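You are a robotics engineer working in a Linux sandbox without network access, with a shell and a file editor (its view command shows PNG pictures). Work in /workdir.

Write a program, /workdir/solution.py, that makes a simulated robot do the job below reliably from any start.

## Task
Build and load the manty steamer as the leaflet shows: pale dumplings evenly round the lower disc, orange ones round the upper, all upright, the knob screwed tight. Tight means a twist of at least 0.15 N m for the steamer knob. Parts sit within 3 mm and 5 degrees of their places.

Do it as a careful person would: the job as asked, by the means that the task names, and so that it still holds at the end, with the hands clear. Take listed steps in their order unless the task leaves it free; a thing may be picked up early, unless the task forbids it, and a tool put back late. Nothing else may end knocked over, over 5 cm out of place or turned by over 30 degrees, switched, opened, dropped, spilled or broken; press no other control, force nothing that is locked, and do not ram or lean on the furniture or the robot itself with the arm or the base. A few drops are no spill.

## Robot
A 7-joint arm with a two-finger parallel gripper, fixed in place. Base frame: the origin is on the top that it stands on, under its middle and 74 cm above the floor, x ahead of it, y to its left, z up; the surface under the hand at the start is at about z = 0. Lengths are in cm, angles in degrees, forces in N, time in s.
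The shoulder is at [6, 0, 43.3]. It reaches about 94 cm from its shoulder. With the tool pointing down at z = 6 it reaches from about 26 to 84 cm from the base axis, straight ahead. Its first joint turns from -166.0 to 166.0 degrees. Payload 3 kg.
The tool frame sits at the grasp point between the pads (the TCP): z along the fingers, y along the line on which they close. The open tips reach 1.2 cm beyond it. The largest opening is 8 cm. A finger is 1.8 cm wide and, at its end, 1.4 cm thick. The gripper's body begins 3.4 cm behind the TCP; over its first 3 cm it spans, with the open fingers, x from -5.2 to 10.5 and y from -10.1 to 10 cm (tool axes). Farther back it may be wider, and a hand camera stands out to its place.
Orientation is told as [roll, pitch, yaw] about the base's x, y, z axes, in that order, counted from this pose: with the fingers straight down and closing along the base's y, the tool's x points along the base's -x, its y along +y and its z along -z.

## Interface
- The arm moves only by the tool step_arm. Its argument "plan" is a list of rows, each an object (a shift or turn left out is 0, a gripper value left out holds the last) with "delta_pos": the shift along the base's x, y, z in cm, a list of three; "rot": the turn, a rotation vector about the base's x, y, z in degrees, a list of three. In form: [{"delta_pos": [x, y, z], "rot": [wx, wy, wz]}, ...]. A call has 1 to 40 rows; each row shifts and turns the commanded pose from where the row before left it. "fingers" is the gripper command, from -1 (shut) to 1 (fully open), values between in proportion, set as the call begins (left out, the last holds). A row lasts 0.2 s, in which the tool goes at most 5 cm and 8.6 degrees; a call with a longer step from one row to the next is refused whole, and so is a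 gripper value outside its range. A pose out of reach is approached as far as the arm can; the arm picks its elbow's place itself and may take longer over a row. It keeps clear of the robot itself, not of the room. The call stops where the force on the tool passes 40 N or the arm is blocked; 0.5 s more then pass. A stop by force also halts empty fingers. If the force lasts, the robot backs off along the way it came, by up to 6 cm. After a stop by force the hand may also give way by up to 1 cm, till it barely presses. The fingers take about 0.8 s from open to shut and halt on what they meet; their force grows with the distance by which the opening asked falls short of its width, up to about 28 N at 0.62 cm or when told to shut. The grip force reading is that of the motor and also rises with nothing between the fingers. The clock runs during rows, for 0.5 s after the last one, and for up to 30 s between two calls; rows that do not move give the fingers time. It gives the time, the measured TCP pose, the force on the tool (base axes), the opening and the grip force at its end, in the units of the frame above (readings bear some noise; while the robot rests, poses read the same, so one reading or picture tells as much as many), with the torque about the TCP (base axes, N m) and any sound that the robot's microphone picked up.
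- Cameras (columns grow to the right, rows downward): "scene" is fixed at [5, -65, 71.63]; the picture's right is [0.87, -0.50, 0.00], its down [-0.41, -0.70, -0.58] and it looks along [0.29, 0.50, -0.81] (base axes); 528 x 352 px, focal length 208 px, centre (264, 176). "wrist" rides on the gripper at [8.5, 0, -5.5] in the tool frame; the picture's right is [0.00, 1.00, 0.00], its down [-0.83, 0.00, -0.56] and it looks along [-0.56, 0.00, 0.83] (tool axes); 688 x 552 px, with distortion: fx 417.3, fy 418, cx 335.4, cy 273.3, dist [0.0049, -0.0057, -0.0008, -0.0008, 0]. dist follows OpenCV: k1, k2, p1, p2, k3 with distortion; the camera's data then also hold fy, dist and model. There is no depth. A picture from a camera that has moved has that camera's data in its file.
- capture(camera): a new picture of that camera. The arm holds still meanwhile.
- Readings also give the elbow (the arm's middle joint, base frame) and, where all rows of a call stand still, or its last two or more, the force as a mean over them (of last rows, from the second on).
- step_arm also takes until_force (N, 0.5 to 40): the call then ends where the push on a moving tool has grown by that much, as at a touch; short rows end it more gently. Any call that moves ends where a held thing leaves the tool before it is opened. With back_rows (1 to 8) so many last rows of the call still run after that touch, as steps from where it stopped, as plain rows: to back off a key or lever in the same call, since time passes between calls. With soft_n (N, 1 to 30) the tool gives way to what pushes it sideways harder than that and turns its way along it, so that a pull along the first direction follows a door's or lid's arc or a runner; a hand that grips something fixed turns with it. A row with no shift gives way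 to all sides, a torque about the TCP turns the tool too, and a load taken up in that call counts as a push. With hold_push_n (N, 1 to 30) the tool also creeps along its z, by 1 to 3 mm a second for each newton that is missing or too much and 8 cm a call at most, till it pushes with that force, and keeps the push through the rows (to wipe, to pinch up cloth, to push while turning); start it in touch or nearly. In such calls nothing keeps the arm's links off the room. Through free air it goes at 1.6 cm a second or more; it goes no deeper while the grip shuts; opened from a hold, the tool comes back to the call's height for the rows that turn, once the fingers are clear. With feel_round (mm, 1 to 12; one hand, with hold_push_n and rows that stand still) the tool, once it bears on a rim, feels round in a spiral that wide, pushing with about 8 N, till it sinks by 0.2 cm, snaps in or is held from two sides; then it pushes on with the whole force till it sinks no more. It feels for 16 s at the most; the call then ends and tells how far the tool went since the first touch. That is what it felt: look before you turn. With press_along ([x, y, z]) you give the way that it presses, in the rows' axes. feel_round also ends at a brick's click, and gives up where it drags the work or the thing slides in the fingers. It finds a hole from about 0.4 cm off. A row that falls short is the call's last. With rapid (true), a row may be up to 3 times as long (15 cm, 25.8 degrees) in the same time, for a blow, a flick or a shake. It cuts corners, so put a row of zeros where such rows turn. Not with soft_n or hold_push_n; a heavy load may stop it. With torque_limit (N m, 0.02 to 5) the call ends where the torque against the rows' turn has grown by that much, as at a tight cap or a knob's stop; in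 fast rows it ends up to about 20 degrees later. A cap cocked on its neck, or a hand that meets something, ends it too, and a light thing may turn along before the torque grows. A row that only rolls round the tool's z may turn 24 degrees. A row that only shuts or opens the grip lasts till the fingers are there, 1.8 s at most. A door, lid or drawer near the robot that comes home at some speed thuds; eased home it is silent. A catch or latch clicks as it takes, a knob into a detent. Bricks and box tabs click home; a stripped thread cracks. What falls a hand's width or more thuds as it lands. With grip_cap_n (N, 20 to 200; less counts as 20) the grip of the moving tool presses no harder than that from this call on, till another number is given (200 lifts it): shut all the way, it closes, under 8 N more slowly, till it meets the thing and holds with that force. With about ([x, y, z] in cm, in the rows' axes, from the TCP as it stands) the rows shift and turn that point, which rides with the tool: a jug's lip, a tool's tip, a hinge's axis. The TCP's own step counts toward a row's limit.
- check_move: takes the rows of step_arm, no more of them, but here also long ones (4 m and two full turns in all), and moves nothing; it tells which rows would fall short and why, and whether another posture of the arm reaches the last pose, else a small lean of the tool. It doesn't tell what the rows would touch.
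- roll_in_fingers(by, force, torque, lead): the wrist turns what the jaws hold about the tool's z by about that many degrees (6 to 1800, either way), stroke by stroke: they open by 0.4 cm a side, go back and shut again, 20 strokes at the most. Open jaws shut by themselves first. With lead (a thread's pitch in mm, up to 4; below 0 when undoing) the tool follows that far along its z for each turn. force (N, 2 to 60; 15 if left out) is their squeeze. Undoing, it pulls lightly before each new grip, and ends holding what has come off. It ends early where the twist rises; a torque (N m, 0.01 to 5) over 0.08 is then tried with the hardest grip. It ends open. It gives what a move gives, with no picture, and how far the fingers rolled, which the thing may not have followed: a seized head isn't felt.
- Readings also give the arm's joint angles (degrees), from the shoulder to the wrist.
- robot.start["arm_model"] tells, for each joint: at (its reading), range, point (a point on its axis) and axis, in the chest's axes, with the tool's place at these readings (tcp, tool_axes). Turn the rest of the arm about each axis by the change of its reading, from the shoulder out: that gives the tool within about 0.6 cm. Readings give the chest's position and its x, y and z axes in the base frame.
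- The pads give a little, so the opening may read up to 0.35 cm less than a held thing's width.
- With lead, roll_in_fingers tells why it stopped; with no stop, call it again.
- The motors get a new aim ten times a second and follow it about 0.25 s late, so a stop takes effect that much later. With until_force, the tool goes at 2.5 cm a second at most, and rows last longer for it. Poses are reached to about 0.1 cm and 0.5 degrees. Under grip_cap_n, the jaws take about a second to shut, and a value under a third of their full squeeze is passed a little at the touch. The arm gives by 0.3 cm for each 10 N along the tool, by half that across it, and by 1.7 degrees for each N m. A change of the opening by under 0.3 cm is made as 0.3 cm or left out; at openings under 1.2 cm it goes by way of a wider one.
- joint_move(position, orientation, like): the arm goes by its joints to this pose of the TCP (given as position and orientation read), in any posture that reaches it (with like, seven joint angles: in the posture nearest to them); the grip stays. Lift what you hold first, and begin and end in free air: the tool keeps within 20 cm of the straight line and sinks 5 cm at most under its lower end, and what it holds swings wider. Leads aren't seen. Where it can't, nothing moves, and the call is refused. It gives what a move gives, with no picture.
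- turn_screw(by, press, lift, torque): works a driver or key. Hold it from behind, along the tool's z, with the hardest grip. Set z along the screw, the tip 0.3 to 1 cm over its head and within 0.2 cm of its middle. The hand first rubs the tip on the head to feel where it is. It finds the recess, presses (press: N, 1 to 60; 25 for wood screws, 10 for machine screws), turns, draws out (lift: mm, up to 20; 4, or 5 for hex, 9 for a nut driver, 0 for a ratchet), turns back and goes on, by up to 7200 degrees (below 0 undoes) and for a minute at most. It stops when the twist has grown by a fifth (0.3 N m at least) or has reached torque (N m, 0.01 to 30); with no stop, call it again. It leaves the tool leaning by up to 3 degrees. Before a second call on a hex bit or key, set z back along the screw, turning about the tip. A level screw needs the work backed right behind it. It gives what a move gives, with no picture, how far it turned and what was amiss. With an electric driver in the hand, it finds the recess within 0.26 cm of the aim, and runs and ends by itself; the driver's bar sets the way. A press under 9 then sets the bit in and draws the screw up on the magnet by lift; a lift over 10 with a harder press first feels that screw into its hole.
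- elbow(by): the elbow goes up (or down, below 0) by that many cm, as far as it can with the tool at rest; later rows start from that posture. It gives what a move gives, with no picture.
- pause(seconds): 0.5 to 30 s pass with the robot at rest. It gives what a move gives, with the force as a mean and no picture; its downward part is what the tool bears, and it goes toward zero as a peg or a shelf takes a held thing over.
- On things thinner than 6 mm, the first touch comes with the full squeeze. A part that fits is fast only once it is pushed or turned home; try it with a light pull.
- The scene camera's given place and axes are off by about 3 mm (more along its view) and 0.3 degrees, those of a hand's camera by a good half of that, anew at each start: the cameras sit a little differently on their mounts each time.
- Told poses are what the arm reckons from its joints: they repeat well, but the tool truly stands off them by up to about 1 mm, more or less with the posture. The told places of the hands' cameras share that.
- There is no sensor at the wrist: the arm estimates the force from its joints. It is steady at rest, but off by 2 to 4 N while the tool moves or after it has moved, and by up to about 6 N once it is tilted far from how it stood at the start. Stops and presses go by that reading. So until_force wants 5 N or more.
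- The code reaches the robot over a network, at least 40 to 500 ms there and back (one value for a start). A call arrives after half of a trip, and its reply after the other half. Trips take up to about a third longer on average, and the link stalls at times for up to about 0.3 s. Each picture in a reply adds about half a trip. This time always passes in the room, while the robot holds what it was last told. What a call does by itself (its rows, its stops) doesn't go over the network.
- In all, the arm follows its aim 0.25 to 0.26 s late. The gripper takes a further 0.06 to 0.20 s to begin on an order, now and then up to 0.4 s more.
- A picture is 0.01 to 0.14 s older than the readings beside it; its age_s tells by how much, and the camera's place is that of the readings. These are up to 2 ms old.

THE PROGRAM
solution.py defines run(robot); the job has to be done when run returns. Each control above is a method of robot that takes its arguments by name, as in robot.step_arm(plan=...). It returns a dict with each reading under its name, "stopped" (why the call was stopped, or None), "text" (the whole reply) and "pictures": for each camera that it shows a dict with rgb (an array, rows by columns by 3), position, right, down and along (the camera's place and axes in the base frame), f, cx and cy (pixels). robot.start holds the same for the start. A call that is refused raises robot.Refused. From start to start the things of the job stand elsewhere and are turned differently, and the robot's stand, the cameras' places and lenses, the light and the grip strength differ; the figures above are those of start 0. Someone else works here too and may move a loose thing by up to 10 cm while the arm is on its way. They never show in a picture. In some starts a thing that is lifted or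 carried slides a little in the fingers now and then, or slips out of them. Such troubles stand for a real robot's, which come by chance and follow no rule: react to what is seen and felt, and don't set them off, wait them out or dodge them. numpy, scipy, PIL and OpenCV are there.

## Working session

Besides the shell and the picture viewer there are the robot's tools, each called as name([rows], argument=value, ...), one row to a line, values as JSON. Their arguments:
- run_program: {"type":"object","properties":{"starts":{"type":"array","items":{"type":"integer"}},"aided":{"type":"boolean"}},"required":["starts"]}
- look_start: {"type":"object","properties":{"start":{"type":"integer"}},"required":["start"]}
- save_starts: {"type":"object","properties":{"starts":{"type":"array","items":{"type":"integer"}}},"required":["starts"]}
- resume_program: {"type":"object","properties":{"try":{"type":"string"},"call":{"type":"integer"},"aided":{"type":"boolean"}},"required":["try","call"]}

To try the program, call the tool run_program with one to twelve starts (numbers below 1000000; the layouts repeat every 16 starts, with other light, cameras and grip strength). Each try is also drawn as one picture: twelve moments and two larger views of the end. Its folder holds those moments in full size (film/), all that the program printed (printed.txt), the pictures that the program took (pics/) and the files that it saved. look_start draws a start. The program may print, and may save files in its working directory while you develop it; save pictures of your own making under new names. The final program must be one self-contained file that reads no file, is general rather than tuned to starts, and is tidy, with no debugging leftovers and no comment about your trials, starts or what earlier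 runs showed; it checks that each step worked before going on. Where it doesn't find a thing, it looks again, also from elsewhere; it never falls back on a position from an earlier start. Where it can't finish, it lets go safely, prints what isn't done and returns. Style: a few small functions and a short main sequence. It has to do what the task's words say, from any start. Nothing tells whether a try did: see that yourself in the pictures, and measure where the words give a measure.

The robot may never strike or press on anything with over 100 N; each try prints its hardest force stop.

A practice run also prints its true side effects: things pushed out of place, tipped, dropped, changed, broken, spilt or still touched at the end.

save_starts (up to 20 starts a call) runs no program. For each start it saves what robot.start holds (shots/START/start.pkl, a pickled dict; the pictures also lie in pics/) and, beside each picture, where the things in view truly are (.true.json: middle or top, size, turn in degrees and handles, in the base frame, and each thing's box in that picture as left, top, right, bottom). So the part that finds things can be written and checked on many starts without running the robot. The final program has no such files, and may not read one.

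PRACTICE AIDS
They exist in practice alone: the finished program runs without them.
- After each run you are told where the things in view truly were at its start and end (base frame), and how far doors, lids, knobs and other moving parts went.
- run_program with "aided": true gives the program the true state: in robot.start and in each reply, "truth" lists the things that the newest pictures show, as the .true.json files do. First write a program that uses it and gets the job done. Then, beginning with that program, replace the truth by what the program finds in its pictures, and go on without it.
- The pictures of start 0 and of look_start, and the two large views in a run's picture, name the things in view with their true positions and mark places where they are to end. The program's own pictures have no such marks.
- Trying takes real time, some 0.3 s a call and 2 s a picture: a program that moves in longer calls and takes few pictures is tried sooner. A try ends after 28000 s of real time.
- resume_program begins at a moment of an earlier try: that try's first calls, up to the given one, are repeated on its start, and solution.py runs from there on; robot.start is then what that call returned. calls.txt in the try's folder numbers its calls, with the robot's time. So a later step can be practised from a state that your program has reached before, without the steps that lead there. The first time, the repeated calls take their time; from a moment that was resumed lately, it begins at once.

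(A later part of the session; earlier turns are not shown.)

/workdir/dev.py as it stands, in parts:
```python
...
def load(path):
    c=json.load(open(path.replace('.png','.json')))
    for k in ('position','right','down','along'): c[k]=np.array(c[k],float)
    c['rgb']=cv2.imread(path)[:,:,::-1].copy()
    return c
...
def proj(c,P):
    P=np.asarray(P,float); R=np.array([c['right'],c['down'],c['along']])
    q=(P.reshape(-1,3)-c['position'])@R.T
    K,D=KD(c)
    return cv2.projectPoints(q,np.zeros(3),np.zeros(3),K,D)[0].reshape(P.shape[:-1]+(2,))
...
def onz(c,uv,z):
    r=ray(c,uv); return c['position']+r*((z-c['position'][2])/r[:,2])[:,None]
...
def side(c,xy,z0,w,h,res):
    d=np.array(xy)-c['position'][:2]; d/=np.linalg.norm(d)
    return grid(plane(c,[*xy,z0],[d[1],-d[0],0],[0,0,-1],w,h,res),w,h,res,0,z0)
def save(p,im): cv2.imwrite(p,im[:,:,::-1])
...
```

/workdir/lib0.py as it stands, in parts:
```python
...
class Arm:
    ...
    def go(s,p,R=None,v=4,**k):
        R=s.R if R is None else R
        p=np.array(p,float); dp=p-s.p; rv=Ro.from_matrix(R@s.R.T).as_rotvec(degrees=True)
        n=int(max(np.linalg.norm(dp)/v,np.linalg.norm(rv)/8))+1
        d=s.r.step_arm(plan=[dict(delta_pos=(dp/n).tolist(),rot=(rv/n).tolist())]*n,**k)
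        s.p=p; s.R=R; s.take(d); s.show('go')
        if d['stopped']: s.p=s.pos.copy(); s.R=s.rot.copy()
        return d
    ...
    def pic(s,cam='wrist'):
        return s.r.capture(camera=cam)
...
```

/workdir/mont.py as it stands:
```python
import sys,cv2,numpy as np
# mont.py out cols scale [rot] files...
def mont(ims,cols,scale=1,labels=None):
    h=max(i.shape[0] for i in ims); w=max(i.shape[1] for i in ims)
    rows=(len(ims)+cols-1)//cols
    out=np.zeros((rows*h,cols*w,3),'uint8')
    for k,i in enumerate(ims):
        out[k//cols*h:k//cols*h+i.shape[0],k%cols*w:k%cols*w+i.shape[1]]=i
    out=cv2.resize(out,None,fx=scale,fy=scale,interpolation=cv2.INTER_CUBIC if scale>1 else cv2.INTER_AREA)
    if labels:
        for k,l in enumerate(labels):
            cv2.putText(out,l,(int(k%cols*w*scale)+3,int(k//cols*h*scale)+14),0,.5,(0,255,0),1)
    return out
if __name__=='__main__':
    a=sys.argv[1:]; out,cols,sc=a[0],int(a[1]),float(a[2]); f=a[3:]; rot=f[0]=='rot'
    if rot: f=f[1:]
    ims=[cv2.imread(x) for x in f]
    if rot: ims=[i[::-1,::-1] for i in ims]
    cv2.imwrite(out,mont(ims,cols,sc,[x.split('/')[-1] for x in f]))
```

View /workdir/v/a.png

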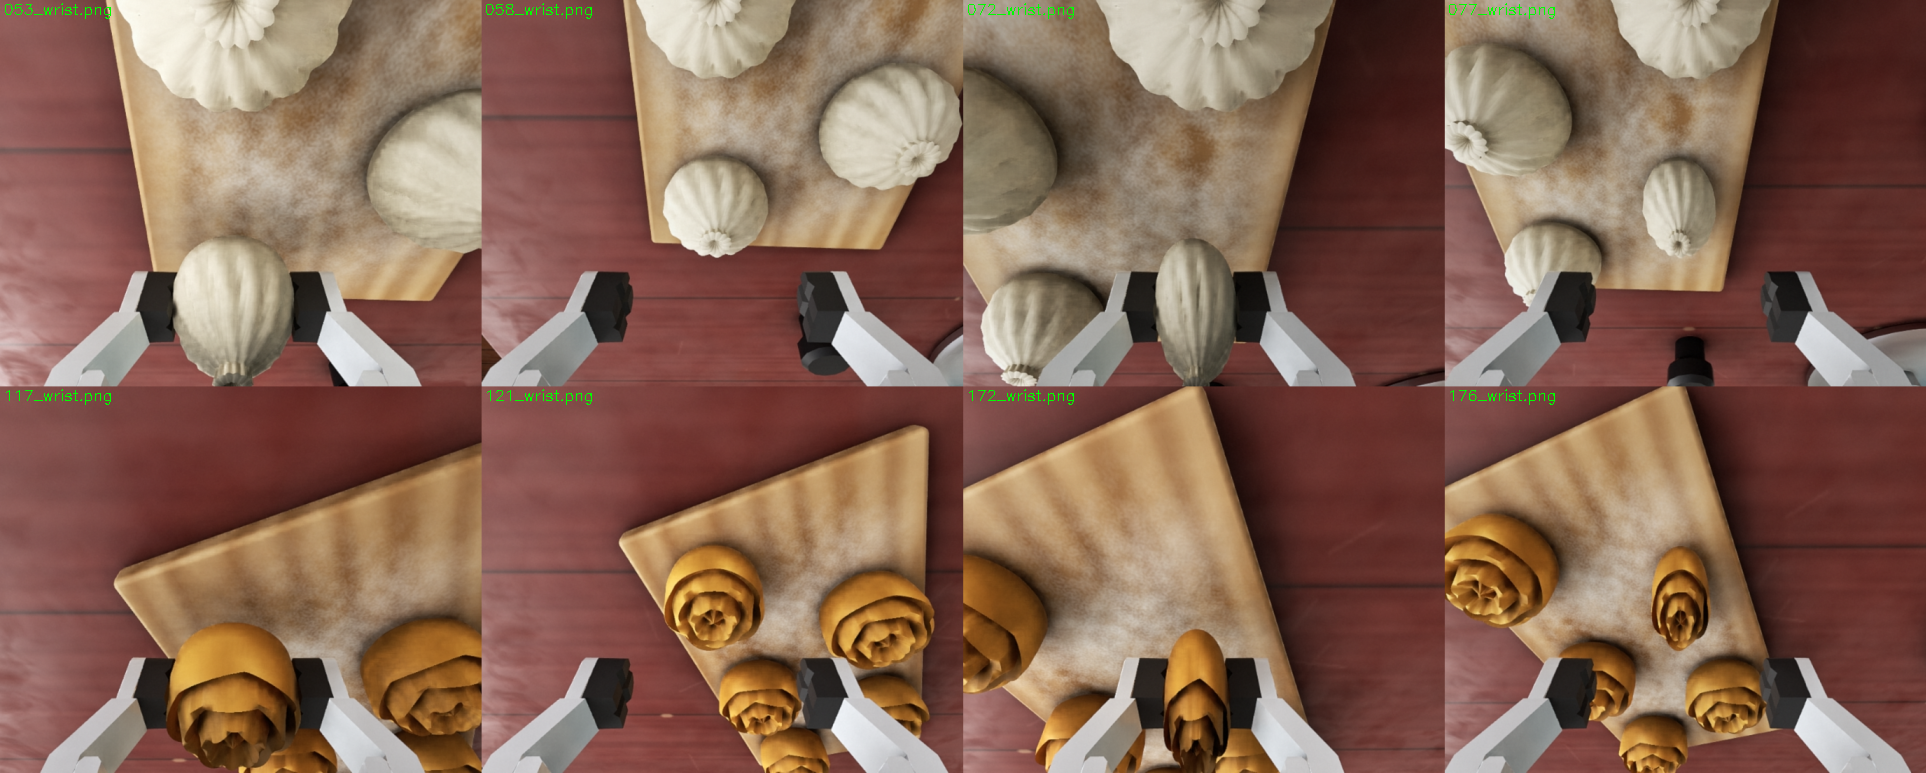

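```bash
cd /workdir && R=$(ls -d runs/* | tail -1); grep -B3 -A1 'stopped' $R/printed.txt | cut -c1-500
```

```text
go 95.7 [73.79, 3.03, 7.9] [0.0, 0.1, 0.0] F [0.7, 0.9, -0.7] M [-0.28, -0.04, -0.17] w 6.18 g 0.1 [14.6, 54.9, -13.2, 90.9, 18.4, 36.4, -8.1] None []
T [{'name': 'pumpkin dumpling', 'centre': [73.9, 3.0, 2.8], 'size': [5.1, 5.1, 3.2], 'yaw': 16.0, 'tilt': 0, 'foot_top_z': [1.2, 4.4]}]
go 97.0 [75.34, 11.1, 11.97] [-0.2, 0.1, -0.2] F [0.1, -0.5, 0.8] M [-0.08, -0.13, 0.11] w 6.18 g 0.0 [20.7, 53.3, -13.9, 86.4, 16.3, 42.4, 0.3] None []
go 98.6 [75.18, 11.17, 2.42] [0.0, 0.5, -0.1] F [0.4, 0.3, 1.3] M [-0.15, -0.04, 0.04] w 6.18 g 0.1 [18.5, 65.7, -11.3, 78.6, 17.1, 37.9, 0.2] stopped in row 3: the force on the tool passed its limit at 40 N (the readings are from after the stop); the commanded pose is now the measured one ['stops so far: 1, the hardest at 40 N', 'stopped in row 3: the force on the tool passed its limit at 40 N (the readings are from after the stop); the commanded pose is now the measured one']
W 5.3 {'grip_cap_n': 20} 5.27/0.1 5.27/0.1
```

```bash
cd /workdir && cat > kin.py <<'E'
import numpy as np
from scipy.spatial.transform import Rotation
DOWN = np.diag([-1.0, 1.0, -1.0])
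UP = np.array([0.0, 0.0, 1.0])

def attitude(heading, tilt):
    angles = np.stack(np.broadcast_arrays(heading, tilt), -1)
    return Rotation.from_euler("ZY", angles, degrees=True).as_matrix() @ DOWN

class Kinematics:
    def __init__(self, start):
        model, chest = start["arm_model"], np.array(start["chest position"])
        self.at, self.axes = np.array(model["at"]), np.array(model["axis"])
        self.axes /= np.linalg.norm(self.axes, axis=1, keepdims=True)
        self.points = np.array(model["point"] + [model["tcp"]]) + chest
        self.tool = Rotation.from_matrix(np.array(model["tool_axes"]).T).as_matrix()
        self.low, self.high = np.array(model["range"]).T

    def forward(self, q):
        turn = np.broadcast_to(np.eye(3), (len(q), 3, 3))
        points, axes = [np.broadcast_to(self.points[0], (len(q), 3))], []
        for j in range(7):
            axes.append(turn @ self.axes[j])
            turn = turn @ Rotation.from_rotvec(np.radians(q[:, j, None] - self.at[j]) * self.axes[j]).as_matrix()
            points.append(points[-1] + turn @ (self.points[j + 1] - self.points[j]))
        return np.stack(points, 1), np.stack(axes, 1), turn @ self.tool

    def solve(self, p, R, q, rounds=30, tidy=0.15):
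        q = np.array(q, float)
        middle, half = (self.low + self.high) / 2, (self.high - self.low) / 2
        for k in range(rounds + 1):
            points, axes, now = self.forward(q)
            error = np.c_[(p - points[:, 7]) / 30, Rotation.from_matrix(R @ now.transpose(0, 2, 1)).as_rotvec()]
            if k == rounds:
                return q, np.linalg.norm(error, axis=1) * 30
            J = np.concatenate([np.cross(axes, points[:, 7:] - points[:, :7]) / 30, axes], 2).transpose(0, 2, 1)
            u = (q - middle) / half
            pull = -(u ** 9 + u * [0, 0, 2, 0, 0.3, 0, 0]) * (tidy if k < rounds - 5 else 0)
            damping = 1e-3 + 0.05 * (error ** 2).sum(1)
            rest = error - (J @ pull[..., None])[..., 0]
            step = pull + (J.transpose(0, 2, 1) @ np.linalg.solve(J @ J.transpose(0, 2, 1) + damping[:, None, None] * np.eye(6), rest[..., None]))[..., 0]
            step /= np.maximum(1, np.abs(step).max(1, keepdims=True) / 0.4)
            q = np.clip(q + np.degrees(step), self.low + 2, self.high - 2)

    def posture(self, p, R):
        p, R = np.broadcast_to(p, (len(R), 3)), np.asarray(R)
        q = np.tile([0, 25, 0, 115, 0, 35, -45.0], (len(R), 1))
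        q[:, 0] = np.degrees(np.arctan2(*(p - 20 * R[:, :, 2] - self.points[0])[:, 1::-1].T))
        return self.solve(p, R, q)
E
python3 - <<'E'
import pickle,time
from kin import *
for s in range(16):
    d=pickle.load(open(f'shots/{s}/start.pkl','rb')); m=d['arm_model']
    k=Kinematics(d); P,A,R=k.forward(np.array([[101.4, -58.2, -138.5, 95.4, -55.6, 36.5, 20.2]]))
    print(s,d['chest position'],m['point'][0],P[0,7].round(2), m['range'][5:], k.forward(np.array([d['joint angles']]))[0][0,7].round(2)-d['position'])
t=time.time()
H,T=np.meshgrid(np.arange(0,360,10),np.arange(-40,55,10))
q,e=k.posture(np.array([55,0,4.]),attitude(H.ravel(),T.ravel())); print(time.time()-t)
for row in (e<.1).reshape(H.shape): print(''.join('#' if x else '.' for x in row))
E
```

```text
0 [-0.01, -0.01, 43.3] [6.0, 0.0, 0.0] [ 58.39 -45.71  13.54] [[-33.0, 179.0], [-209.0, 119.0]] [0.01 0.01 0.01]
1 [-0.0, 0.0, 43.3] [6.0, 0.0, 0.0] [ 58.39 -45.7   13.54] [[-33.0, 179.0], [-209.0, 119.0]] [ 0.01 -0.01 -0.01]
2 [0.01, 0.02, 43.29] [6.0, 0.0, 0.0] [ 58.4  -45.69  13.53] [[-33.0, 179.0], [-209.0, 119.0]] [0.08 0.05 0.04]
3 [0.01, -0.01, 43.3] [6.0, 0.0, 0.0] [ 58.39 -45.71  13.54] [[-33.0, 179.0], [-209.0, 119.0]] [0.04 0.03 0.03]
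4 [-0.01, 0.02, 43.3] [6.0, 0.0, 0.0] [ 58.39 -45.68  13.55] [[-33.0, 179.0], [-209.0, 119.0]] [-0.01  0.03  0.03]
5 [-0.01, -0.0, 43.31] [6.0, 0.0, 0.0] [ 58.38 -45.71  13.56] [[-33.0, 179.0], [-209.0, 119.0]] [-0.02 -0.04  0.02]
6 [0.02, 0.0, 43.3] [6.0, 0.0, 0.0] [ 58.4  -45.7   13.55] [[-33.0, 179.0], [-209.0, 119.0]] [ 0.   -0.04 -0.04]
7 [-0.0, -0.0, 43.29] [6.0, 0.0, 0.0] [ 58.39 -45.71  13.54] [[-33.0, 179.0], [-209.0, 119.0]] [0.01 0.03 0.02]
8 [0.0, 0.0, 43.3] [6.0, 0.0, 0.0] [ 58.4  -45.7   13.53] [[-33.0, 179.0], [-209.0, 119.0]] [-0.03  0.01  0.  ]
9 [-0.01, 0.01, 43.28] [6.0, 0.0, 0.0] [ 58.38 -45.69  13.51] [[-33.0, 179.0], [-209.0, 119.0]] [-0.06 -0.03 -0.08]
10 [0.0, 0.02, 43.29] [6.0, 0.0, 0.0] [ 58.39 -45.69  13.53] [[-33.0, 179.0], [-209.0, 119.0]] [0.04 0.01 0.06]
11 [0.01, -0.01, 43.3] [6.0, 0.0, 0.0] [ 58.4  -45.73  13.54] [[-33.0, 179.0], [-209.0, 119.0]] [-0.03 -0.02  0.  ]
12 [-0.0, 0.0, 43.3] [6.0, 0.0, 0.0] [ 58.38 -45.69  13.53] [[-33.0, 179.0], [-209.0, 119.0]] [-0.04 -0.04  0.04]
13 [-0.01, -0.01, 43.3] [6.0, 0.0, 0.0] [ 58.39 -45.73  13.54] [[-33.0, 179.0], [-209.0, 119.0]] [-0.04 -0.08 -0.01]
14 [-0.01, -0.01, 43.3] [6.0, 0.0, 0.0] [ 58.37 -45.72  13.54] [[-33.0, 179.0], [-209.0, 119.0]] [-0.03 -0.03 -0.03]
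15 [-0.0, -0.01, 43.3] [6.0, 0.0, 0.0] [ 58.4  -45.72  13.54] [[-33.0, 179.0], [-209.0, 119.0]] [0.   0.01 0.02]
0.05810713768005371
....#############################...
...##############################...
####################################
####################################
####################################
####################################
####################################
################......##############
################......##############
#################.....##############
```

```bash
cd /workdir && cat kin.py lib0.py > solution.py; cat >> solution.py <<'E'
def run(robot):
    a=Arm(robot); K=Kinematics(robot.start); log=[]; things=[]
    def jm(p,R):
        q,e=K.posture(np.array(p,float),R[None])
        if e[0]>.1: print('noik',p); return False
        a.jm(p,R,q[0]); return True
    def shot(tag):
        d=a.pic(); log.append((tag,dict(d['pictures']['wrist']),d['truth'],a.d))
        for t in d['truth']:
            if not any(t['name']==u['name'] and np.linalg.norm(np.subtract(t['centre'],u['centre']))<1 for u in things): things.append(t)
    pol=lambda r,az,z:[6+r*np.cos(np.radians(az)),r*np.sin(np.radians(az)),z]
    a.go([*a.p[:2],44])
    for r,tilt,azs in ((34,30,(-66,-22,22,66)),(52,10,(54,18,-18,-54))):
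        for az in azs:
            if jm(pol(r,az,44),attitude(az,tilt)): shot('survey')
    get=lambda n:sorted([np.array(t['centre']) for t in things if t['name']==n],key=lambda c:np.hypot(c[0]-6,c[1]))
    az=lambda c:np.degrees(np.arctan2(c[1],c[0]-6))
    def hover(tag,c,z,hs,tilt=0):
        if not jm([*c[:2],28],attitude(az(c)+hs[0],tilt)): return
        for h in hs:
            a.go([*c[:2],z],attitude(az(c)+h,tilt),v=3); shot(tag)
        a.go([*c[:2],28])
    d=get('steamer disc')[0]
    hover('disc',d,16,(-60,30,120))
    hover('disc50',d,13,(0,),50)
    s=get('steamer stand')[0]
    hover('stand',s,21,(-60,30,120))
    hover('stand50',s,22,(0,),50)
    hover('knob',get('steamer knob')[0],11,(0,),10)
    for n in ('meat dumpling','pumpkin dumpling'):
        c=get(n); r=np.hypot(c[2][0]-6,c[2][1])
        hover(n,c[2],11,(0,),35 if r<35 else 0 if r<72 else -15)
    pickle.dump((log,things,robot.start),open('data.pkl','wb'))
    print('\n'*3000)
E
```

```text
(no output)
```

run_program(starts=[0,1,2,3,7,10], aided=true)

```text
start 0: the program ran to its end; ended at 80 s after 53 calls; force stops 0; side effects: none; picture: runs/007_start0/film.png
truly, at the start (base frame, cm): steamer stand middle [52.9, -18.7, 7.4], turned -27.0 degrees; steamer disc middle [38.3, 6.9, 2.8], turned -72.0 degrees; meat dumpling middle [17.0, -15.6, 3.1], turned -44.0 degrees; meat dumpling middle [23.1, -21.7, 3.1], turned 6.0 degrees; meat dumpling middle [29.6, -27.4, 3.1], turned 56.0 degrees; meat dumpling middle [25.0, -13.4, 3.1], turned 106.0 degrees; meat dumpling middle [31.2, -19.5, 3.1], turned 156.0 degrees; steamer disc middle [79.9, -31.0, 2.8], turned -45.0 degrees; pumpkin dumpling middle [56.1, -44.0, 2.8], turned -34.0 degrees; pumpkin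 dumpling middle [63.1, -49.0, 2.8], turned 16.0 degrees; pumpkin dumpling middle [70.5, -53.6, 2.8], turned 66.0 degrees; pumpkin dumpling middle [63.7, -40.5, 2.8], turned 116.0 degrees; pumpkin dumpling middle [70.8, -45.5, 2.8], turned 166.0 degrees; steamer knob middle [41.6, -31.3, 1.9], turned -28.0 degrees; steamer leaflet middle [81.9, -0.2, 13.3], turned -47.0 degrees
truly, at the end (base frame, cm): steamer stand middle [52.9, -18.7, 7.4], turned -27.0 degrees; steamer disc middle [38.3, 6.9, 2.8], turned -72.0 degrees; meat dumpling middle [17.0, -15.6, 3.1], turned -44.0 degrees; meat dumpling middle [23.1, -21.7, 3.1], turned 6.0 degrees; meat dumpling middle [29.6, -27.4, 3.1], turned 56.0 degrees; meat dumpling middle [25.0, -13.4, 3.1], turned 106.0 degrees; meat dumpling middle [31.2, -19.5, 3.1], turned 156.0 degrees; steamer disc middle [79.9, -31.0, 2.8], turned -45.0 degrees; pumpkin dumpling middle [56.1, -44.0, 2.8], turned -34.0 degrees; pumpkin dumpling middle [63.1, -49.0, 2.8], turned 16.0 degrees; pumpkin dumpling middle [70.5, -53.6, 2.8], turned 66.0 degrees; pumpkin dumpling middle [63.7, -40.5, 2.8], turned 116.0 degrees; pumpkin dumpling middle [70.8, -45.5, 2.8], turned 166.0 degrees; steamer knob middle [41.6, -31.3, 1.9], turned -28.0 degrees; pumpkin dumpling board middle [65.2, -46.0, 0.6], turned -34.0 degrees

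start 1: the program ran to its end; ended at 88 s after 53 calls; force stops 0; side effects: none; picture: runs/007_start1/film.png
truly, at the start (base frame, cm): steamer stand middle [55.0, -16.1, 7.4], turned -41.0 degrees; steamer disc middle [39.9, 3.8, 2.8], turned -38.0 degrees; meat dumpling middle [17.4, -14.9, 3.1], turned -38.0 degrees; meat dumpling middle [24.1, -20.3, 3.1], turned 12.0 degrees; meat dumpling middle [31.2, -25.4, 3.1], turned 62.0 degrees; meat dumpling middle [25.2, -11.9, 3.1], turned 112.0 degrees; meat dumpling middle [32.0, -17.4, 3.1], turned 162.0 degrees; steamer disc middle [80.9, -32.0, 2.8], turned -44.0 degrees; pumpkin dumpling middle [57.4, -41.3, 2.8], turned -72.0 degrees; pumpkin dumpling middle [59.9, -49.6, 2.8], turned -22.0 degrees; pumpkin dumpling middle [62.9, -57.7, 2.8], turned 28.0 degrees; pumpkin dumpling middle [65.5, -43.2, 2.8], turned 78.0 degrees; pumpkin dumpling middle [68.1, -51.5, 2.8], turned 128.0 degrees; steamer knob middle [48.7, -31.7, 1.9], turned -42.0 degrees; meat dumpling board middle [26.3, -17.5, 0.6], turned -38.0 degrees; pumpkin dumpling board middle [63.3, -48.5, 0.6], turned -72.0 degrees
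truly, at the end (base frame, cm): steamer stand middle [55.0, -16.1, 7.4], turned -41.0 degrees; steamer disc middle [39.9, 3.8, 2.8], turned -38.0 degrees; meat dumpling middle [17.4, -14.9, 3.1], turned -38.0 degrees; meat dumpling middle [24.1, -20.3, 3.1], turned 12.0 degrees; meat dumpling middle [31.2, -25.4, 3.1], turned 62.0 degrees; meat dumpling middle [25.2, -11.9, 3.1], turned 112.0 degrees; meat dumpling middle [32.0, -17.4, 3.1], turned 162.0 degrees; steamer disc middle [80.9, -32.0, 2.8], turned -44.0 degrees; pumpkin dumpling middle [57.4, -41.3, 2.8], turned -72.0 degrees; pumpkin dumpling middle [59.9, -49.6, 2.8], turned -22.0 degrees; pumpkin dumpling middle [62.9, -57.7, 2.8], turned 28.0 degrees; pumpkin dumpling middle [65.5, -43.2, 2.8], turned 78.0 degrees; pumpkin dumpling middle [68.1, -51.5, 2.8], turned 128.0 degrees; steamer knob middle [48.7, -31.7, 1.9], turned -42.0 degrees; pumpkin dumpling board middle [63.3, -48.5, 0.6], turned -72.0 degrees

start 2: the program ran to its end; ended at 77 s after 53 calls; force stops 0; side effects: none; picture: runs/007_start2/film.png
truly, at the start (base frame, cm): steamer stand middle [52.9, 26.9, 7.4], turned 31.0 degrees; steamer disc middle [24.0, 28.4, 2.8], turned 19.0 degrees; meat dumpling middle [18.1, -0.1, 3.1], turned -2.0 degrees; meat dumpling middle [26.7, -0.6, 3.1], turned 48.0 degrees; meat dumpling middle [35.4, -0.7, 3.1], turned 98.0 degrees; meat dumpling middle [22.7, 6.8, 3.1], turned 148.0 degrees; meat dumpling middle [31.4, 6.4, 3.1], turned -162.0 degrees; steamer disc middle [77.0, 37.2, 2.8], turned 2.0 degrees; pumpkin dumpling middle [73.8, 3.0, 2.8], turned 21.0 degrees; pumpkin dumpling middle [81.9, 5.9, 2.8], turned 71.0 degrees; pumpkin dumpling middle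 [89.9, 9.2, 2.8], turned 121.0 degrees; pumpkin dumpling middle [75.3, 11.2, 2.8], turned 171.0 degrees; pumpkin dumpling middle [83.5, 14.2, 2.8], turned -139.0 degrees; steamer knob middle [48.5, 7.3, 1.9], turned -30.0 degrees; meat dumpling board middle [26.9, 3.0, 0.6], turned -2.0 degrees; pumpkin dumpling board middle [80.6, 9.2, 0.6], turned 21.0 degrees
truly, at the end (base frame, cm): steamer stand middle [52.9, 26.9, 7.4], turned 31.0 degrees; steamer disc middle [24.0, 28.4, 2.8], turned 19.0 degrees; meat dumpling middle [18.1, -0.1, 3.1], turned -2.0 degrees; meat dumpling middle [26.7, -0.6, 3.1], turned 48.0 degrees; meat dumpling middle [35.4, -0.7, 3.1], turned 98.0 degrees; meat dumpling middle [22.7, 6.8, 3.1], turned 148.0 degrees; meat dumpling middle [31.4, 6.4, 3.1], turned -162.0 degrees; steamer disc middle [77.0, 37.2, 2.8], turned 2.0 degrees; pumpkin dumpling middle [73.8, 3.0, 2.8], turned 21.0 degrees; pumpkin dumpling middle [81.9, 5.9, 2.8], turned 71.0 degrees; pumpkin dumpling middle [89.9, 9.2, 2.8], turned 121.0 degrees; pumpkin dumpling middle [75.3, 11.2, 2.8], turned 171.0 degrees; pumpkin dumpling middle [83.5, 14.2, 2.8], turned -139.0 degrees; steamer knob middle [48.5, 7.3, 1.9], turned -30.0 degrees; pumpkin dumpling board middle [80.6, 9.2, 0.6], turned 21.0 degrees

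start 3: the program ran to its end; ended at 81 s after 53 calls; force stops 0; side effects: none; picture: runs/007_start3/film.png
truly, at the start (base frame, cm): steamer stand middle [53.9, 24.1, 7.4], turned -28.0 degrees; steamer disc middle [22.9, 33.1, 2.8], turned -2.0 degrees; meat dumpling middle [18.6, 9.1, 3.1], turned -9.0 degrees; meat dumpling middle [27.0, 7.6, 3.1], turned 41.0 degrees; meat dumpling middle [35.7, 6.6, 3.1], turned 91.0 degrees; meat dumpling middle [23.9, 15.5, 3.1], turned 141.0 degrees; meat dumpling middle [32.5, 14.1, 3.1], turned -169.0 degrees; steamer disc middle [81.9, 35.5, 2.8], turned 14.0 degrees; pumpkin dumpling middle [71.1, 9.3, 2.8], turned -16.0 degrees; pumpkin dumpling middle [79.3, 6.8, 2.8], turned 34.0 degrees; pumpkin dumpling middle [87.7, 4.7, 2.8], turned 84.0 degrees; pumpkin dumpling middle [77.1, 15.0, 2.8], turned 134.0 degrees; pumpkin dumpling middle [85.5, 12.5, 2.8], turned -176.0 degrees; steamer knob middle [58.1, 8.3, 1.9], turned -9.0 degrees; meat dumpling board middle [27.6, 11.2, 0.6], turned -9.0 degrees; pumpkin dumpling board middle [80.3, 10.3, 0.6], turned -16.0 degrees
truly, at the end (base frame, cm): steamer stand middle [53.9, 24.1, 7.4], turned -28.0 degrees; steamer disc middle [22.9, 33.1, 2.8], turned -2.0 degrees; meat dumpling middle [18.6, 9.1, 3.1], turned -9.0 degrees; meat dumpling middle [27.0, 7.6, 3.1], turned 41.0 degrees; meat dumpling middle [35.7, 6.6, 3.1], turned 91.0 degrees; meat dumpling middle [23.9, 15.5, 3.1], turned 141.0 degrees; meat dumpling middle [32.5, 14.1, 3.1], turned -169.0 degrees; steamer disc middle [81.9, 35.5, 2.8], turned 14.0 degrees; pumpkin dumpling middle [71.1, 9.3, 2.8], turned -16.0 degrees; pumpkin dumpling middle [79.3, 6.8,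 2.8], turned 34.0 degrees; pumpkin dumpling middle [87.7, 4.7, 2.8], turned 84.0 degrees; pumpkin dumpling middle [77.1, 15.0, 2.8], turned 134.0 degrees; pumpkin dumpling middle [85.5, 12.5, 2.8], turned -176.0 degrees; steamer knob middle [58.1, 8.3, 1.9], turned -9.0 degrees; pumpkin dumpling board middle [80.3, 10.3, 0.6], turned -16.0 degrees

start 7: the program ran to its end; ended at 66 s after 49 calls; force stops 0; side effects: none; picture: runs/007_start7/film.png
truly, at the start (base frame, cm): steamer stand middle [41.2, -3.6, 7.4], turned -140.0 degrees; steamer disc middle [68.3, 2.5, 2.8], turned -134.0 degrees; meat dumpling middle [56.9, 27.6, 3.1], turned -148.0 degrees; meat dumpling middle [49.5, 23.2, 3.1], turned -98.0 degrees; meat dumpling middle [42.3, 18.4, 3.1], turned -48.0 degrees; meat dumpling middle [57.0, 19.3, 3.1], turned 2.0 degrees; meat dumpling middle [49.6, 14.8, 3.1], turned 52.0 degrees; steamer disc middle [34.2, -27.9, 2.8], turned -135.0 degrees; pumpkin dumpling middle [14.5, -14.8, 2.8], turned -133.0 degrees; pumpkin dumpling middle [8.6, -21.0, 2.8], turned -83.0 degrees; pumpkin dumpling middle [2.9, -27.6, 2.8], turned -33.0 degrees; pumpkin dumpling middle [16.9, -22.7, 2.8], turned 17.0 degrees; pumpkin dumpling middle [10.9, -29.1, 2.8], turned 67.0 degrees; steamer knob middle [27.5, 9.1, 1.9], turned -148.0 degrees; steamer leaflet middle [65.2, -32.2, 13.3], turned -134.0 degrees; meat dumpling board middle [51.4, 20.2, 0.6], turned -148.0 degrees
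truly, at the end (base frame, cm): steamer stand middle [41.2, -3.6, 7.4], turned -140.0 degrees; steamer disc middle [68.3, 2.5, 2.8], turned -134.0 degrees; meat dumpling middle [56.9, 27.6, 3.1], turned -148.0 degrees; meat dumpling middle [49.5, 23.2, 3.1], turned -98.0 degrees; meat dumpling middle [42.3, 18.4, 3.1], turned -48.0 degrees; meat dumpling middle [57.0, 19.3, 3.1], turned 2.0 degrees; meat dumpling middle [49.6, 14.8, 3.1], turned 52.0 degrees; steamer disc middle [34.2, -27.9, 2.8], turned -135.0 degrees; pumpkin dumpling middle [14.5, -14.8, 2.8], turned -133.0 degrees; pumpkin dumpling middle [8.6, -21.0, 2.8], turned -83.0 degrees; pumpkin dumpling middle [2.9, -27.6, 2.8], turned -33.0 degrees; pumpkin dumpling middle [16.9, -22.7, 2.8], turned 17.0 degrees; pumpkin dumpling middle [10.9, -29.1, 2.8], turned 67.0 degrees; steamer knob middle [27.5, 9.1, 1.9], turned -148.0 degrees; pumpkin dumpling board middle [11.2, -23.4, 0.6], turned -133.0 degrees

start 10: the program ran to its end; ended at 81 s after 49 calls; force stops 0; side effects: none; picture: runs/007_start10/film.png
truly, at the start (base frame, cm): steamer stand middle [36.2, 11.6, 7.4], turned -117.0 degrees; steamer disc middle [41.5, 39.9, 2.8], turned -82.0 degrees; meat dumpling middle [14.2, 50.2, 3.1], turned -88.0 degrees; meat dumpling middle [14.3, 41.6, 3.1], turned -38.0 degrees; meat dumpling middle [15.0, 33.0, 3.1], turned 12.0 degrees; meat dumpling middle [21.4, 46.2, 3.1], turned 62.0 degrees; meat dumpling middle [21.7, 37.5, 3.1], turned 112.0 degrees; steamer disc middle [46.5, -13.7, 2.8], turned -86.0 degrees; pumpkin dumpling middle [21.0, -8.7, 2.8], turned -102.0 degrees; pumpkin dumpling middle [19.0, -17.1, 2.8], turned -52.0 degrees; pumpkin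 dumpling middle [17.5, -25.6, 2.8], turned -2.0 degrees; pumpkin dumpling middle [27.1, -14.4, 2.8], turned 48.0 degrees; pumpkin dumpling middle [25.2, -22.9, 2.8], turned 98.0 degrees; steamer knob middle [17.7, 9.5, 1.9], turned -119.0 degrees; steamer leaflet middle [69.2, 13.0, 13.3], turned -90.0 degrees
truly, at the end (base frame, cm): steamer stand middle [36.2, 11.6, 7.4], turned -117.0 degrees; steamer disc middle [41.5, 39.9, 2.8], turned -82.0 degrees; meat dumpling middle [14.2, 50.2, 3.1], turned -88.0 degrees; meat dumpling middle [14.3, 41.6, 3.1], turned -38.0 degrees; meat dumpling middle [15.0, 33.0, 3.1], turned 12.0 degrees; meat dumpling middle [21.4, 46.2, 3.1], turned 62.0 degrees; meat dumpling middle [21.7, 37.5, 3.1], turned 112.0 degrees; steamer disc middle [46.5, -13.7, 2.8], turned -86.0 degrees; pumpkin dumpling middle [21.0, -8.7, 2.8], turned -102.0 degrees; pumpkin dumpling middle [19.0, -17.1, 2.8], turned -52.0 degrees; pumpkin dumpling middle [17.5, -25.6, 2.8], turned -2.0 degrees; pumpkin dumpling middle [27.1, -14.4, 2.8], turned 48.0 degrees; pumpkin dumpling middle [25.2, -22.9, 2.8], turned 98.0 degrees; steamer knob middle [17.7, 9.5, 1.9], turned -119.0 degrees; pumpkin dumpling board middle [22.6, -17.8, 0.6], turned -102.0 degrees
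```

```bash
cd /workdir; grep -h -c '' runs/007*/printed.txt | xargs; grep -h 'noik\|out of reach\|stopped' runs/007*/printed.txt | cut -c1-330; ls runs/007_start0; python3 - <<'E'
import pickle
from dev import *
from mont import mont
log,things,st=pickle.load(open('runs/007_start0/data.pkl','rb'))
save('v/a.png',mont([l[1]['rgb'] for l in log],5,.5))
ims=[]
for s in range(16):
    ims.append(pickle.load(open(f'shots/{s}/start.pkl','rb'))['pictures']['wrist']['rgb'])
save('v/b.png',mont(ims,6,.4))
E
```

```text
3035 3035 3033 3035 3035 3033
noik [np.float64(17.7), np.float64(9.5), 28]
noik [np.float64(27.5), np.float64(9.1), 28]
calls.txt
data.pkl
film
film.png
pics
printed.txt
solution.py
```

View /workdir/v/a.png

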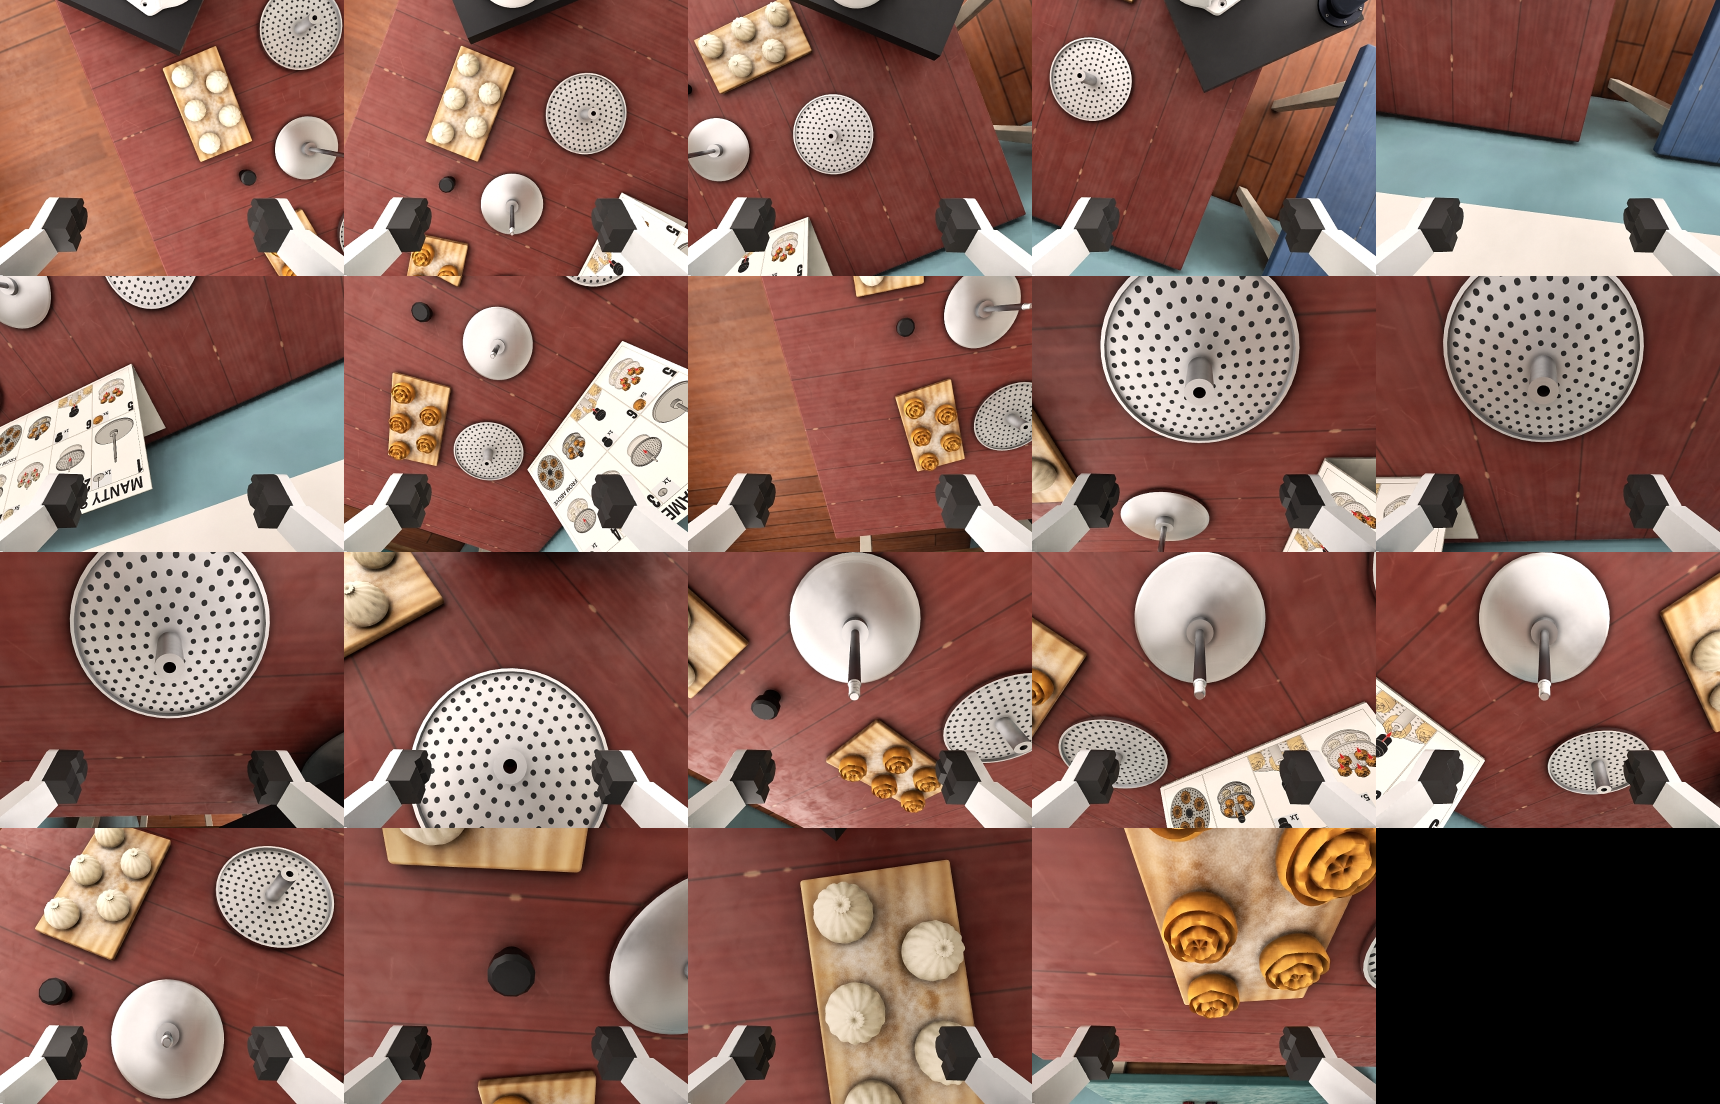

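View /workdir/v/b.png

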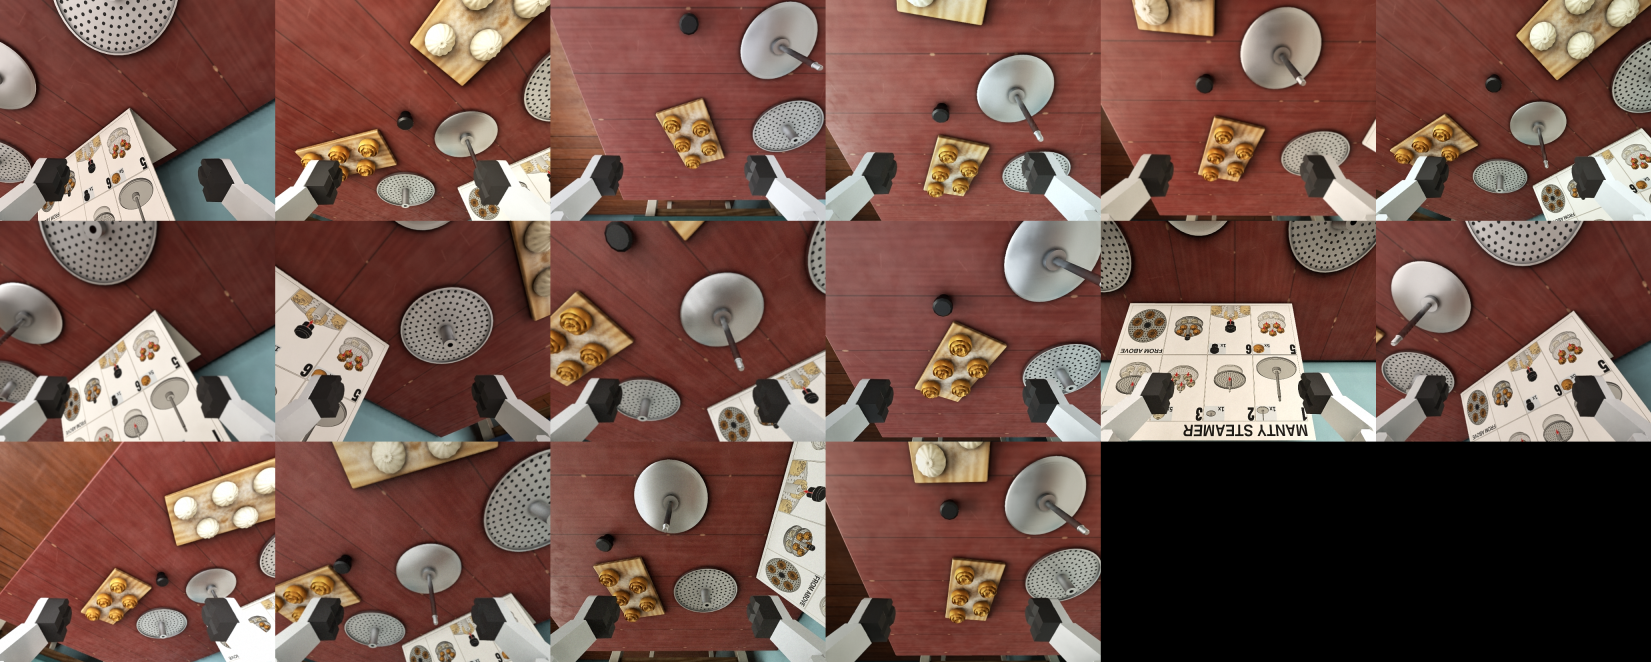

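```bash
cd /workdir && cat > t4.py <<'E'
import pickle,glob
from dev import *
from mont import mont
ims=[];ch=[]
np.set_printoptions(precision=2,suppress=True)
for f in sorted(glob.glob('runs/007*/data.pkl')):
    log,things,st=pickle.load(open(f,'rb'))
    c=[l[1] for l in log if l[0]=='meat dumpling'][0]
    L=np.log(cv2.GaussianBlur(c['rgb'].astype('f4'),(0,0),1.2)+4)
    ab=np.dstack([L[...,0]-L[...,1],L[...,1]-L[...,2]])
    w=np.median(np.r_[ab[490:530,20:70].reshape(-1,2),ab[490:530,620:660].reshape(-1,2)],0)
    ims.append(c['rgb']); ab=ab-w
    ch.append(np.clip(np.dstack([ab[...,0]*900+60,ab[...,1]*600+60,255-ab[...,1]*600-60]),0,255).astype('u1'))
    out={}
    for tag,c,_,_ in log:
        L=np.log(cv2.GaussianBlur(c['rgb'].astype('f4'),(0,0),1.2)+4)
        ab=np.dstack([L[...,0]-L[...,1],L[...,1]-L[...,2],L[...,1]])
        w=np.median(np.r_[ab[490:530,20:70].reshape(-1,3),ab[490:530,620:660].reshape(-1,3)],0); w[2]=0
        out.setdefault('w',[]).append(w)
        for t in things:
            if 'leaflet' in t['name']: continue
            p=np.array(t['centre'])
            if 'stand' in t['name'] or 'disc' in t['name']: p=p*[1,1,0]+[4.4,0,.4]
            if 'board' in t['name']: p=p+np.array([np.sin(np.radians(t['yaw'])),-np.cos(np.radians(t['yaw'])),0])*0+[0,0,.6]
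            u,v=proj(c,p).astype(int)
            if 10<u<678 and 10<v<380: out.setdefault(t['name'],[]).append(np.median(ab[v-4:v+5,u-4:u+5].reshape(-1,3),0)-w)
    print(f[5:16],end=' ')
    for k in ('w','meat dumpling','pumpkin dumpling','steamer stand','steamer disc','steamer knob'): print(k[-7:],np.median(out[k],0),np.std(out[k],0)[:2],end=' ')
    print()
save('v/a.png',mont(ims+ch,6,.45))
E
python3 t4.py
```

```text
007_start0/ w [0.03 0.03 0.  ] [0.01 0.01] umpling [0.04 0.09 5.44] [0.04 0.04] umpling [0.4  0.87 4.85] [0.19 0.35] r stand [0.04 0.04 5.13] [0.02 0.02] er disc [0.02 0.02 5.26] [0.01 0.01] er knob [0.03 0.01 4.03] [0.19 0.38] 
007_start1/ w [0.01 0.06 0.  ] [0.01 0.02] umpling [0.08 0.18 5.22] [0.13 0.07] umpling [0.47 0.91 4.7 ] [0.27 0.42] r stand [0.05 0.08 4.92] [0.03 0.03] er disc [0.05 0.05 5.03] [0.01 0.02] er knob [0.05 0.04 3.47] [0.02 0.02] 
007_start10 w [0.03 0.05 0.  ] [0.01 0.01] umpling [0.07 0.15 5.17] [0.23 0.05] umpling [0.54 0.99 4.22] [0.15 0.24] r stand [0.04 0.08 5.1 ] [0.03 0.01] er disc [0.05 0.06 4.93] [0.19 0.04] er knob [0.05 0.06 2.39] [0.03 0.05] 
007_start2/ w [-0.01 -0.01  0.  ] [0.01 0.01] umpling [0.04 0.08 5.45] [0.02 0.04] umpling [0.43 0.88 4.68] [0.12 0.29] r stand [0.04 0.02 5.  ] [0.02 0.02] er disc [0.03 0.01 5.15] [0.03 0.06] er knob [ 0.03 -0.01  3.76] [0.02 0.01] 
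007_start3/ w [-0.06  0.03  0.  ] [0.01 0.02] umpling [0.04 0.06 5.34] [0.11 0.05] umpling [0.37 0.82 4.92] [0.16 0.19] r stand [0.02 0.   5.03] [0.02 0.02] er disc [ 0.03 -0.    5.15] [0.1  0.07] er knob [ 0.02 -0.01  3.84] [0.01 0.02] 
007_start7/ w [0.03 0.03 0.  ] [0.01 0.01] umpling [0.05 0.13 5.31] [0.1  0.03] umpling [0.51 1.03 4.13] [0.08 0.32] r stand [0.05 0.05 4.85] [0.02 0.02] er disc [0.04 0.04 4.95] [0.02 0.02] er knob [0.03 0.01 3.55] [0.02 0.02] 
```

View /workdir/v/a.png

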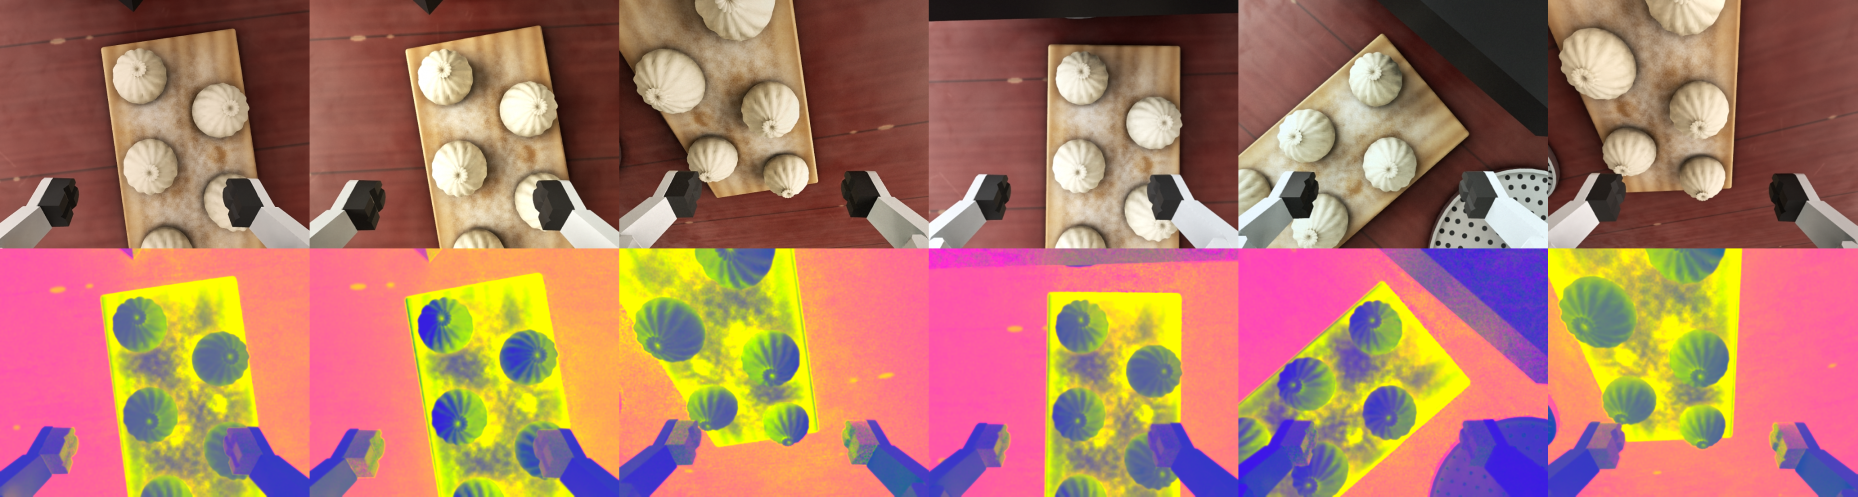

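```bash
cd /workdir && cat > t5.py <<'E'
import pickle,glob
from dev import *
from scipy.optimize import least_squares
from scipy.spatial.transform import Rotation as Ro
np.set_printoptions(precision=3,suppress=True)
def holes(c):
    g=np.log(cv2.GaussianBlur(c['rgb'][...,1].astype('f4'),(0,0),.8)+8)
    top=cv2.morphologyEx(g,cv2.MORPH_BLACKHAT,cv2.getStructuringElement(2,(25,25)))
    n,lab,st,cen=cv2.connectedComponentsWithStats((top>.55).astype('u1'))
    ok=[i for i in range(1,n) if 15<st[i,4]<400 and st[i,4]>.6*st[i,2]*st[i,3] and st[i,0]>0 and st[i,1]>0 and st[i,1]+st[i,3]<552]
    return cen[ok]
log,things,st=pickle.load(open('runs/007_start0/data.pkl','rb'))
c=[l[1] for l in log if l[0]=='disc'][1]
P=onz(c,holes(c),.3)[:,:2]-[38.3,6.9]
r=np.hypot(*P.T); print(np.sort(r[r<9.6])[::4])
def res(x):
    r=np.hypot(*(P-x[:2]).T); k=np.clip(np.round((r-2.5)/1.3),0,5); return (r-x[2:][k.astype(int)])[r<9.4]
s=least_squares(res,np.r_[0,0,2.5+1.3*np.arange(6)],loss='cauchy',f_scale=.03); print(s.x,np.median(abs(s.fun)))
Q=P-s.x[:2]; r=np.hypot(*Q.T); an=np.degrees(np.arctan2(Q[:,1],Q[:,0]))
for R in s.x[2:]:
    a=np.sort(an[abs(r-R)<.15]); print(R.round(2),360/np.median(np.diff(a)),a[:3])
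ims=[]
c=load('runs/003_start6/pics/024_wrist.png'); ims.append(side(c,[57.2,-42.8],3,8,8,.02))
c=load('runs/003_start6/pics/015_wrist.png'); ims.append(side(c,[65.5,-42.8],3,8,8,.02))
log,things,st=pickle.load(open('runs/007_start3/data.pkl','rb'))
for n in (10,14):
    c=log[n][1]; 
    for xy in ([23.9,15.5],[32.5,14.1],[35.7,6.6]):
        u,v=proj(c,[*xy,3]); 
        if 30<u<650 and 30<v<520 and len(ims)<4: ims.append(side(c,xy,3,8,8,.02)); print('elev',np.degrees(np.arctan2(c['position'][2]-3,np.hypot(*(c['position'][:2]-xy)))))
save('v/a.png',np.hstack(ims))
E
python3 t5.py
```

```text
[2.472 2.536 2.623 3.85  3.899 3.96  4.01  5.234 5.251 5.289 5.343 5.389
 5.412 6.606 6.619 6.65  6.69  6.727 6.758 6.781 7.973 7.996 8.022 8.048
 8.078 8.113 8.146 8.163 8.178 9.076 9.116 9.154 9.177 9.2   9.229 9.249
 9.275]Traceback (most recent call last):
  File "/workdir/t5.py", line 18, in <module>
    s=least_squares(res,np.r_[0,0,2.5+1.3*np.arange(6)],loss='cauchy',f_scale=.03); print(s.x,np.median(abs(s.fun)))
    return func(*args, **kwargs)
    result = trf(vector_fun.fun, vector_fun.jac, x0, f0, J0, lb, ub, ftol, xtol,
                 gtol, max_nfev, x_scale, loss_function, tr_solver,
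                 tr_options.copy(), verbose, callback=callback_wrapped)
    return trf_no_bounds(
        fun, jac, x0, f0, J0, ftol, xtol, gtol, max_nfev, x_scale,
        loss_function, tr_solver, tr_options, verbose, callback=callback)
    cost_new = loss_function(f_new, cost_only=True)
    loss(z, rho, cost_only=cost_only)
    ~~~~^^^^^^^^^^^^^^^^^^^^^^^^^^^^^
    rho[0] = np.log1p(z)
    ~~~^^^
ValueError: could not broadcast input array from shape (129,) into shape (148,)
```

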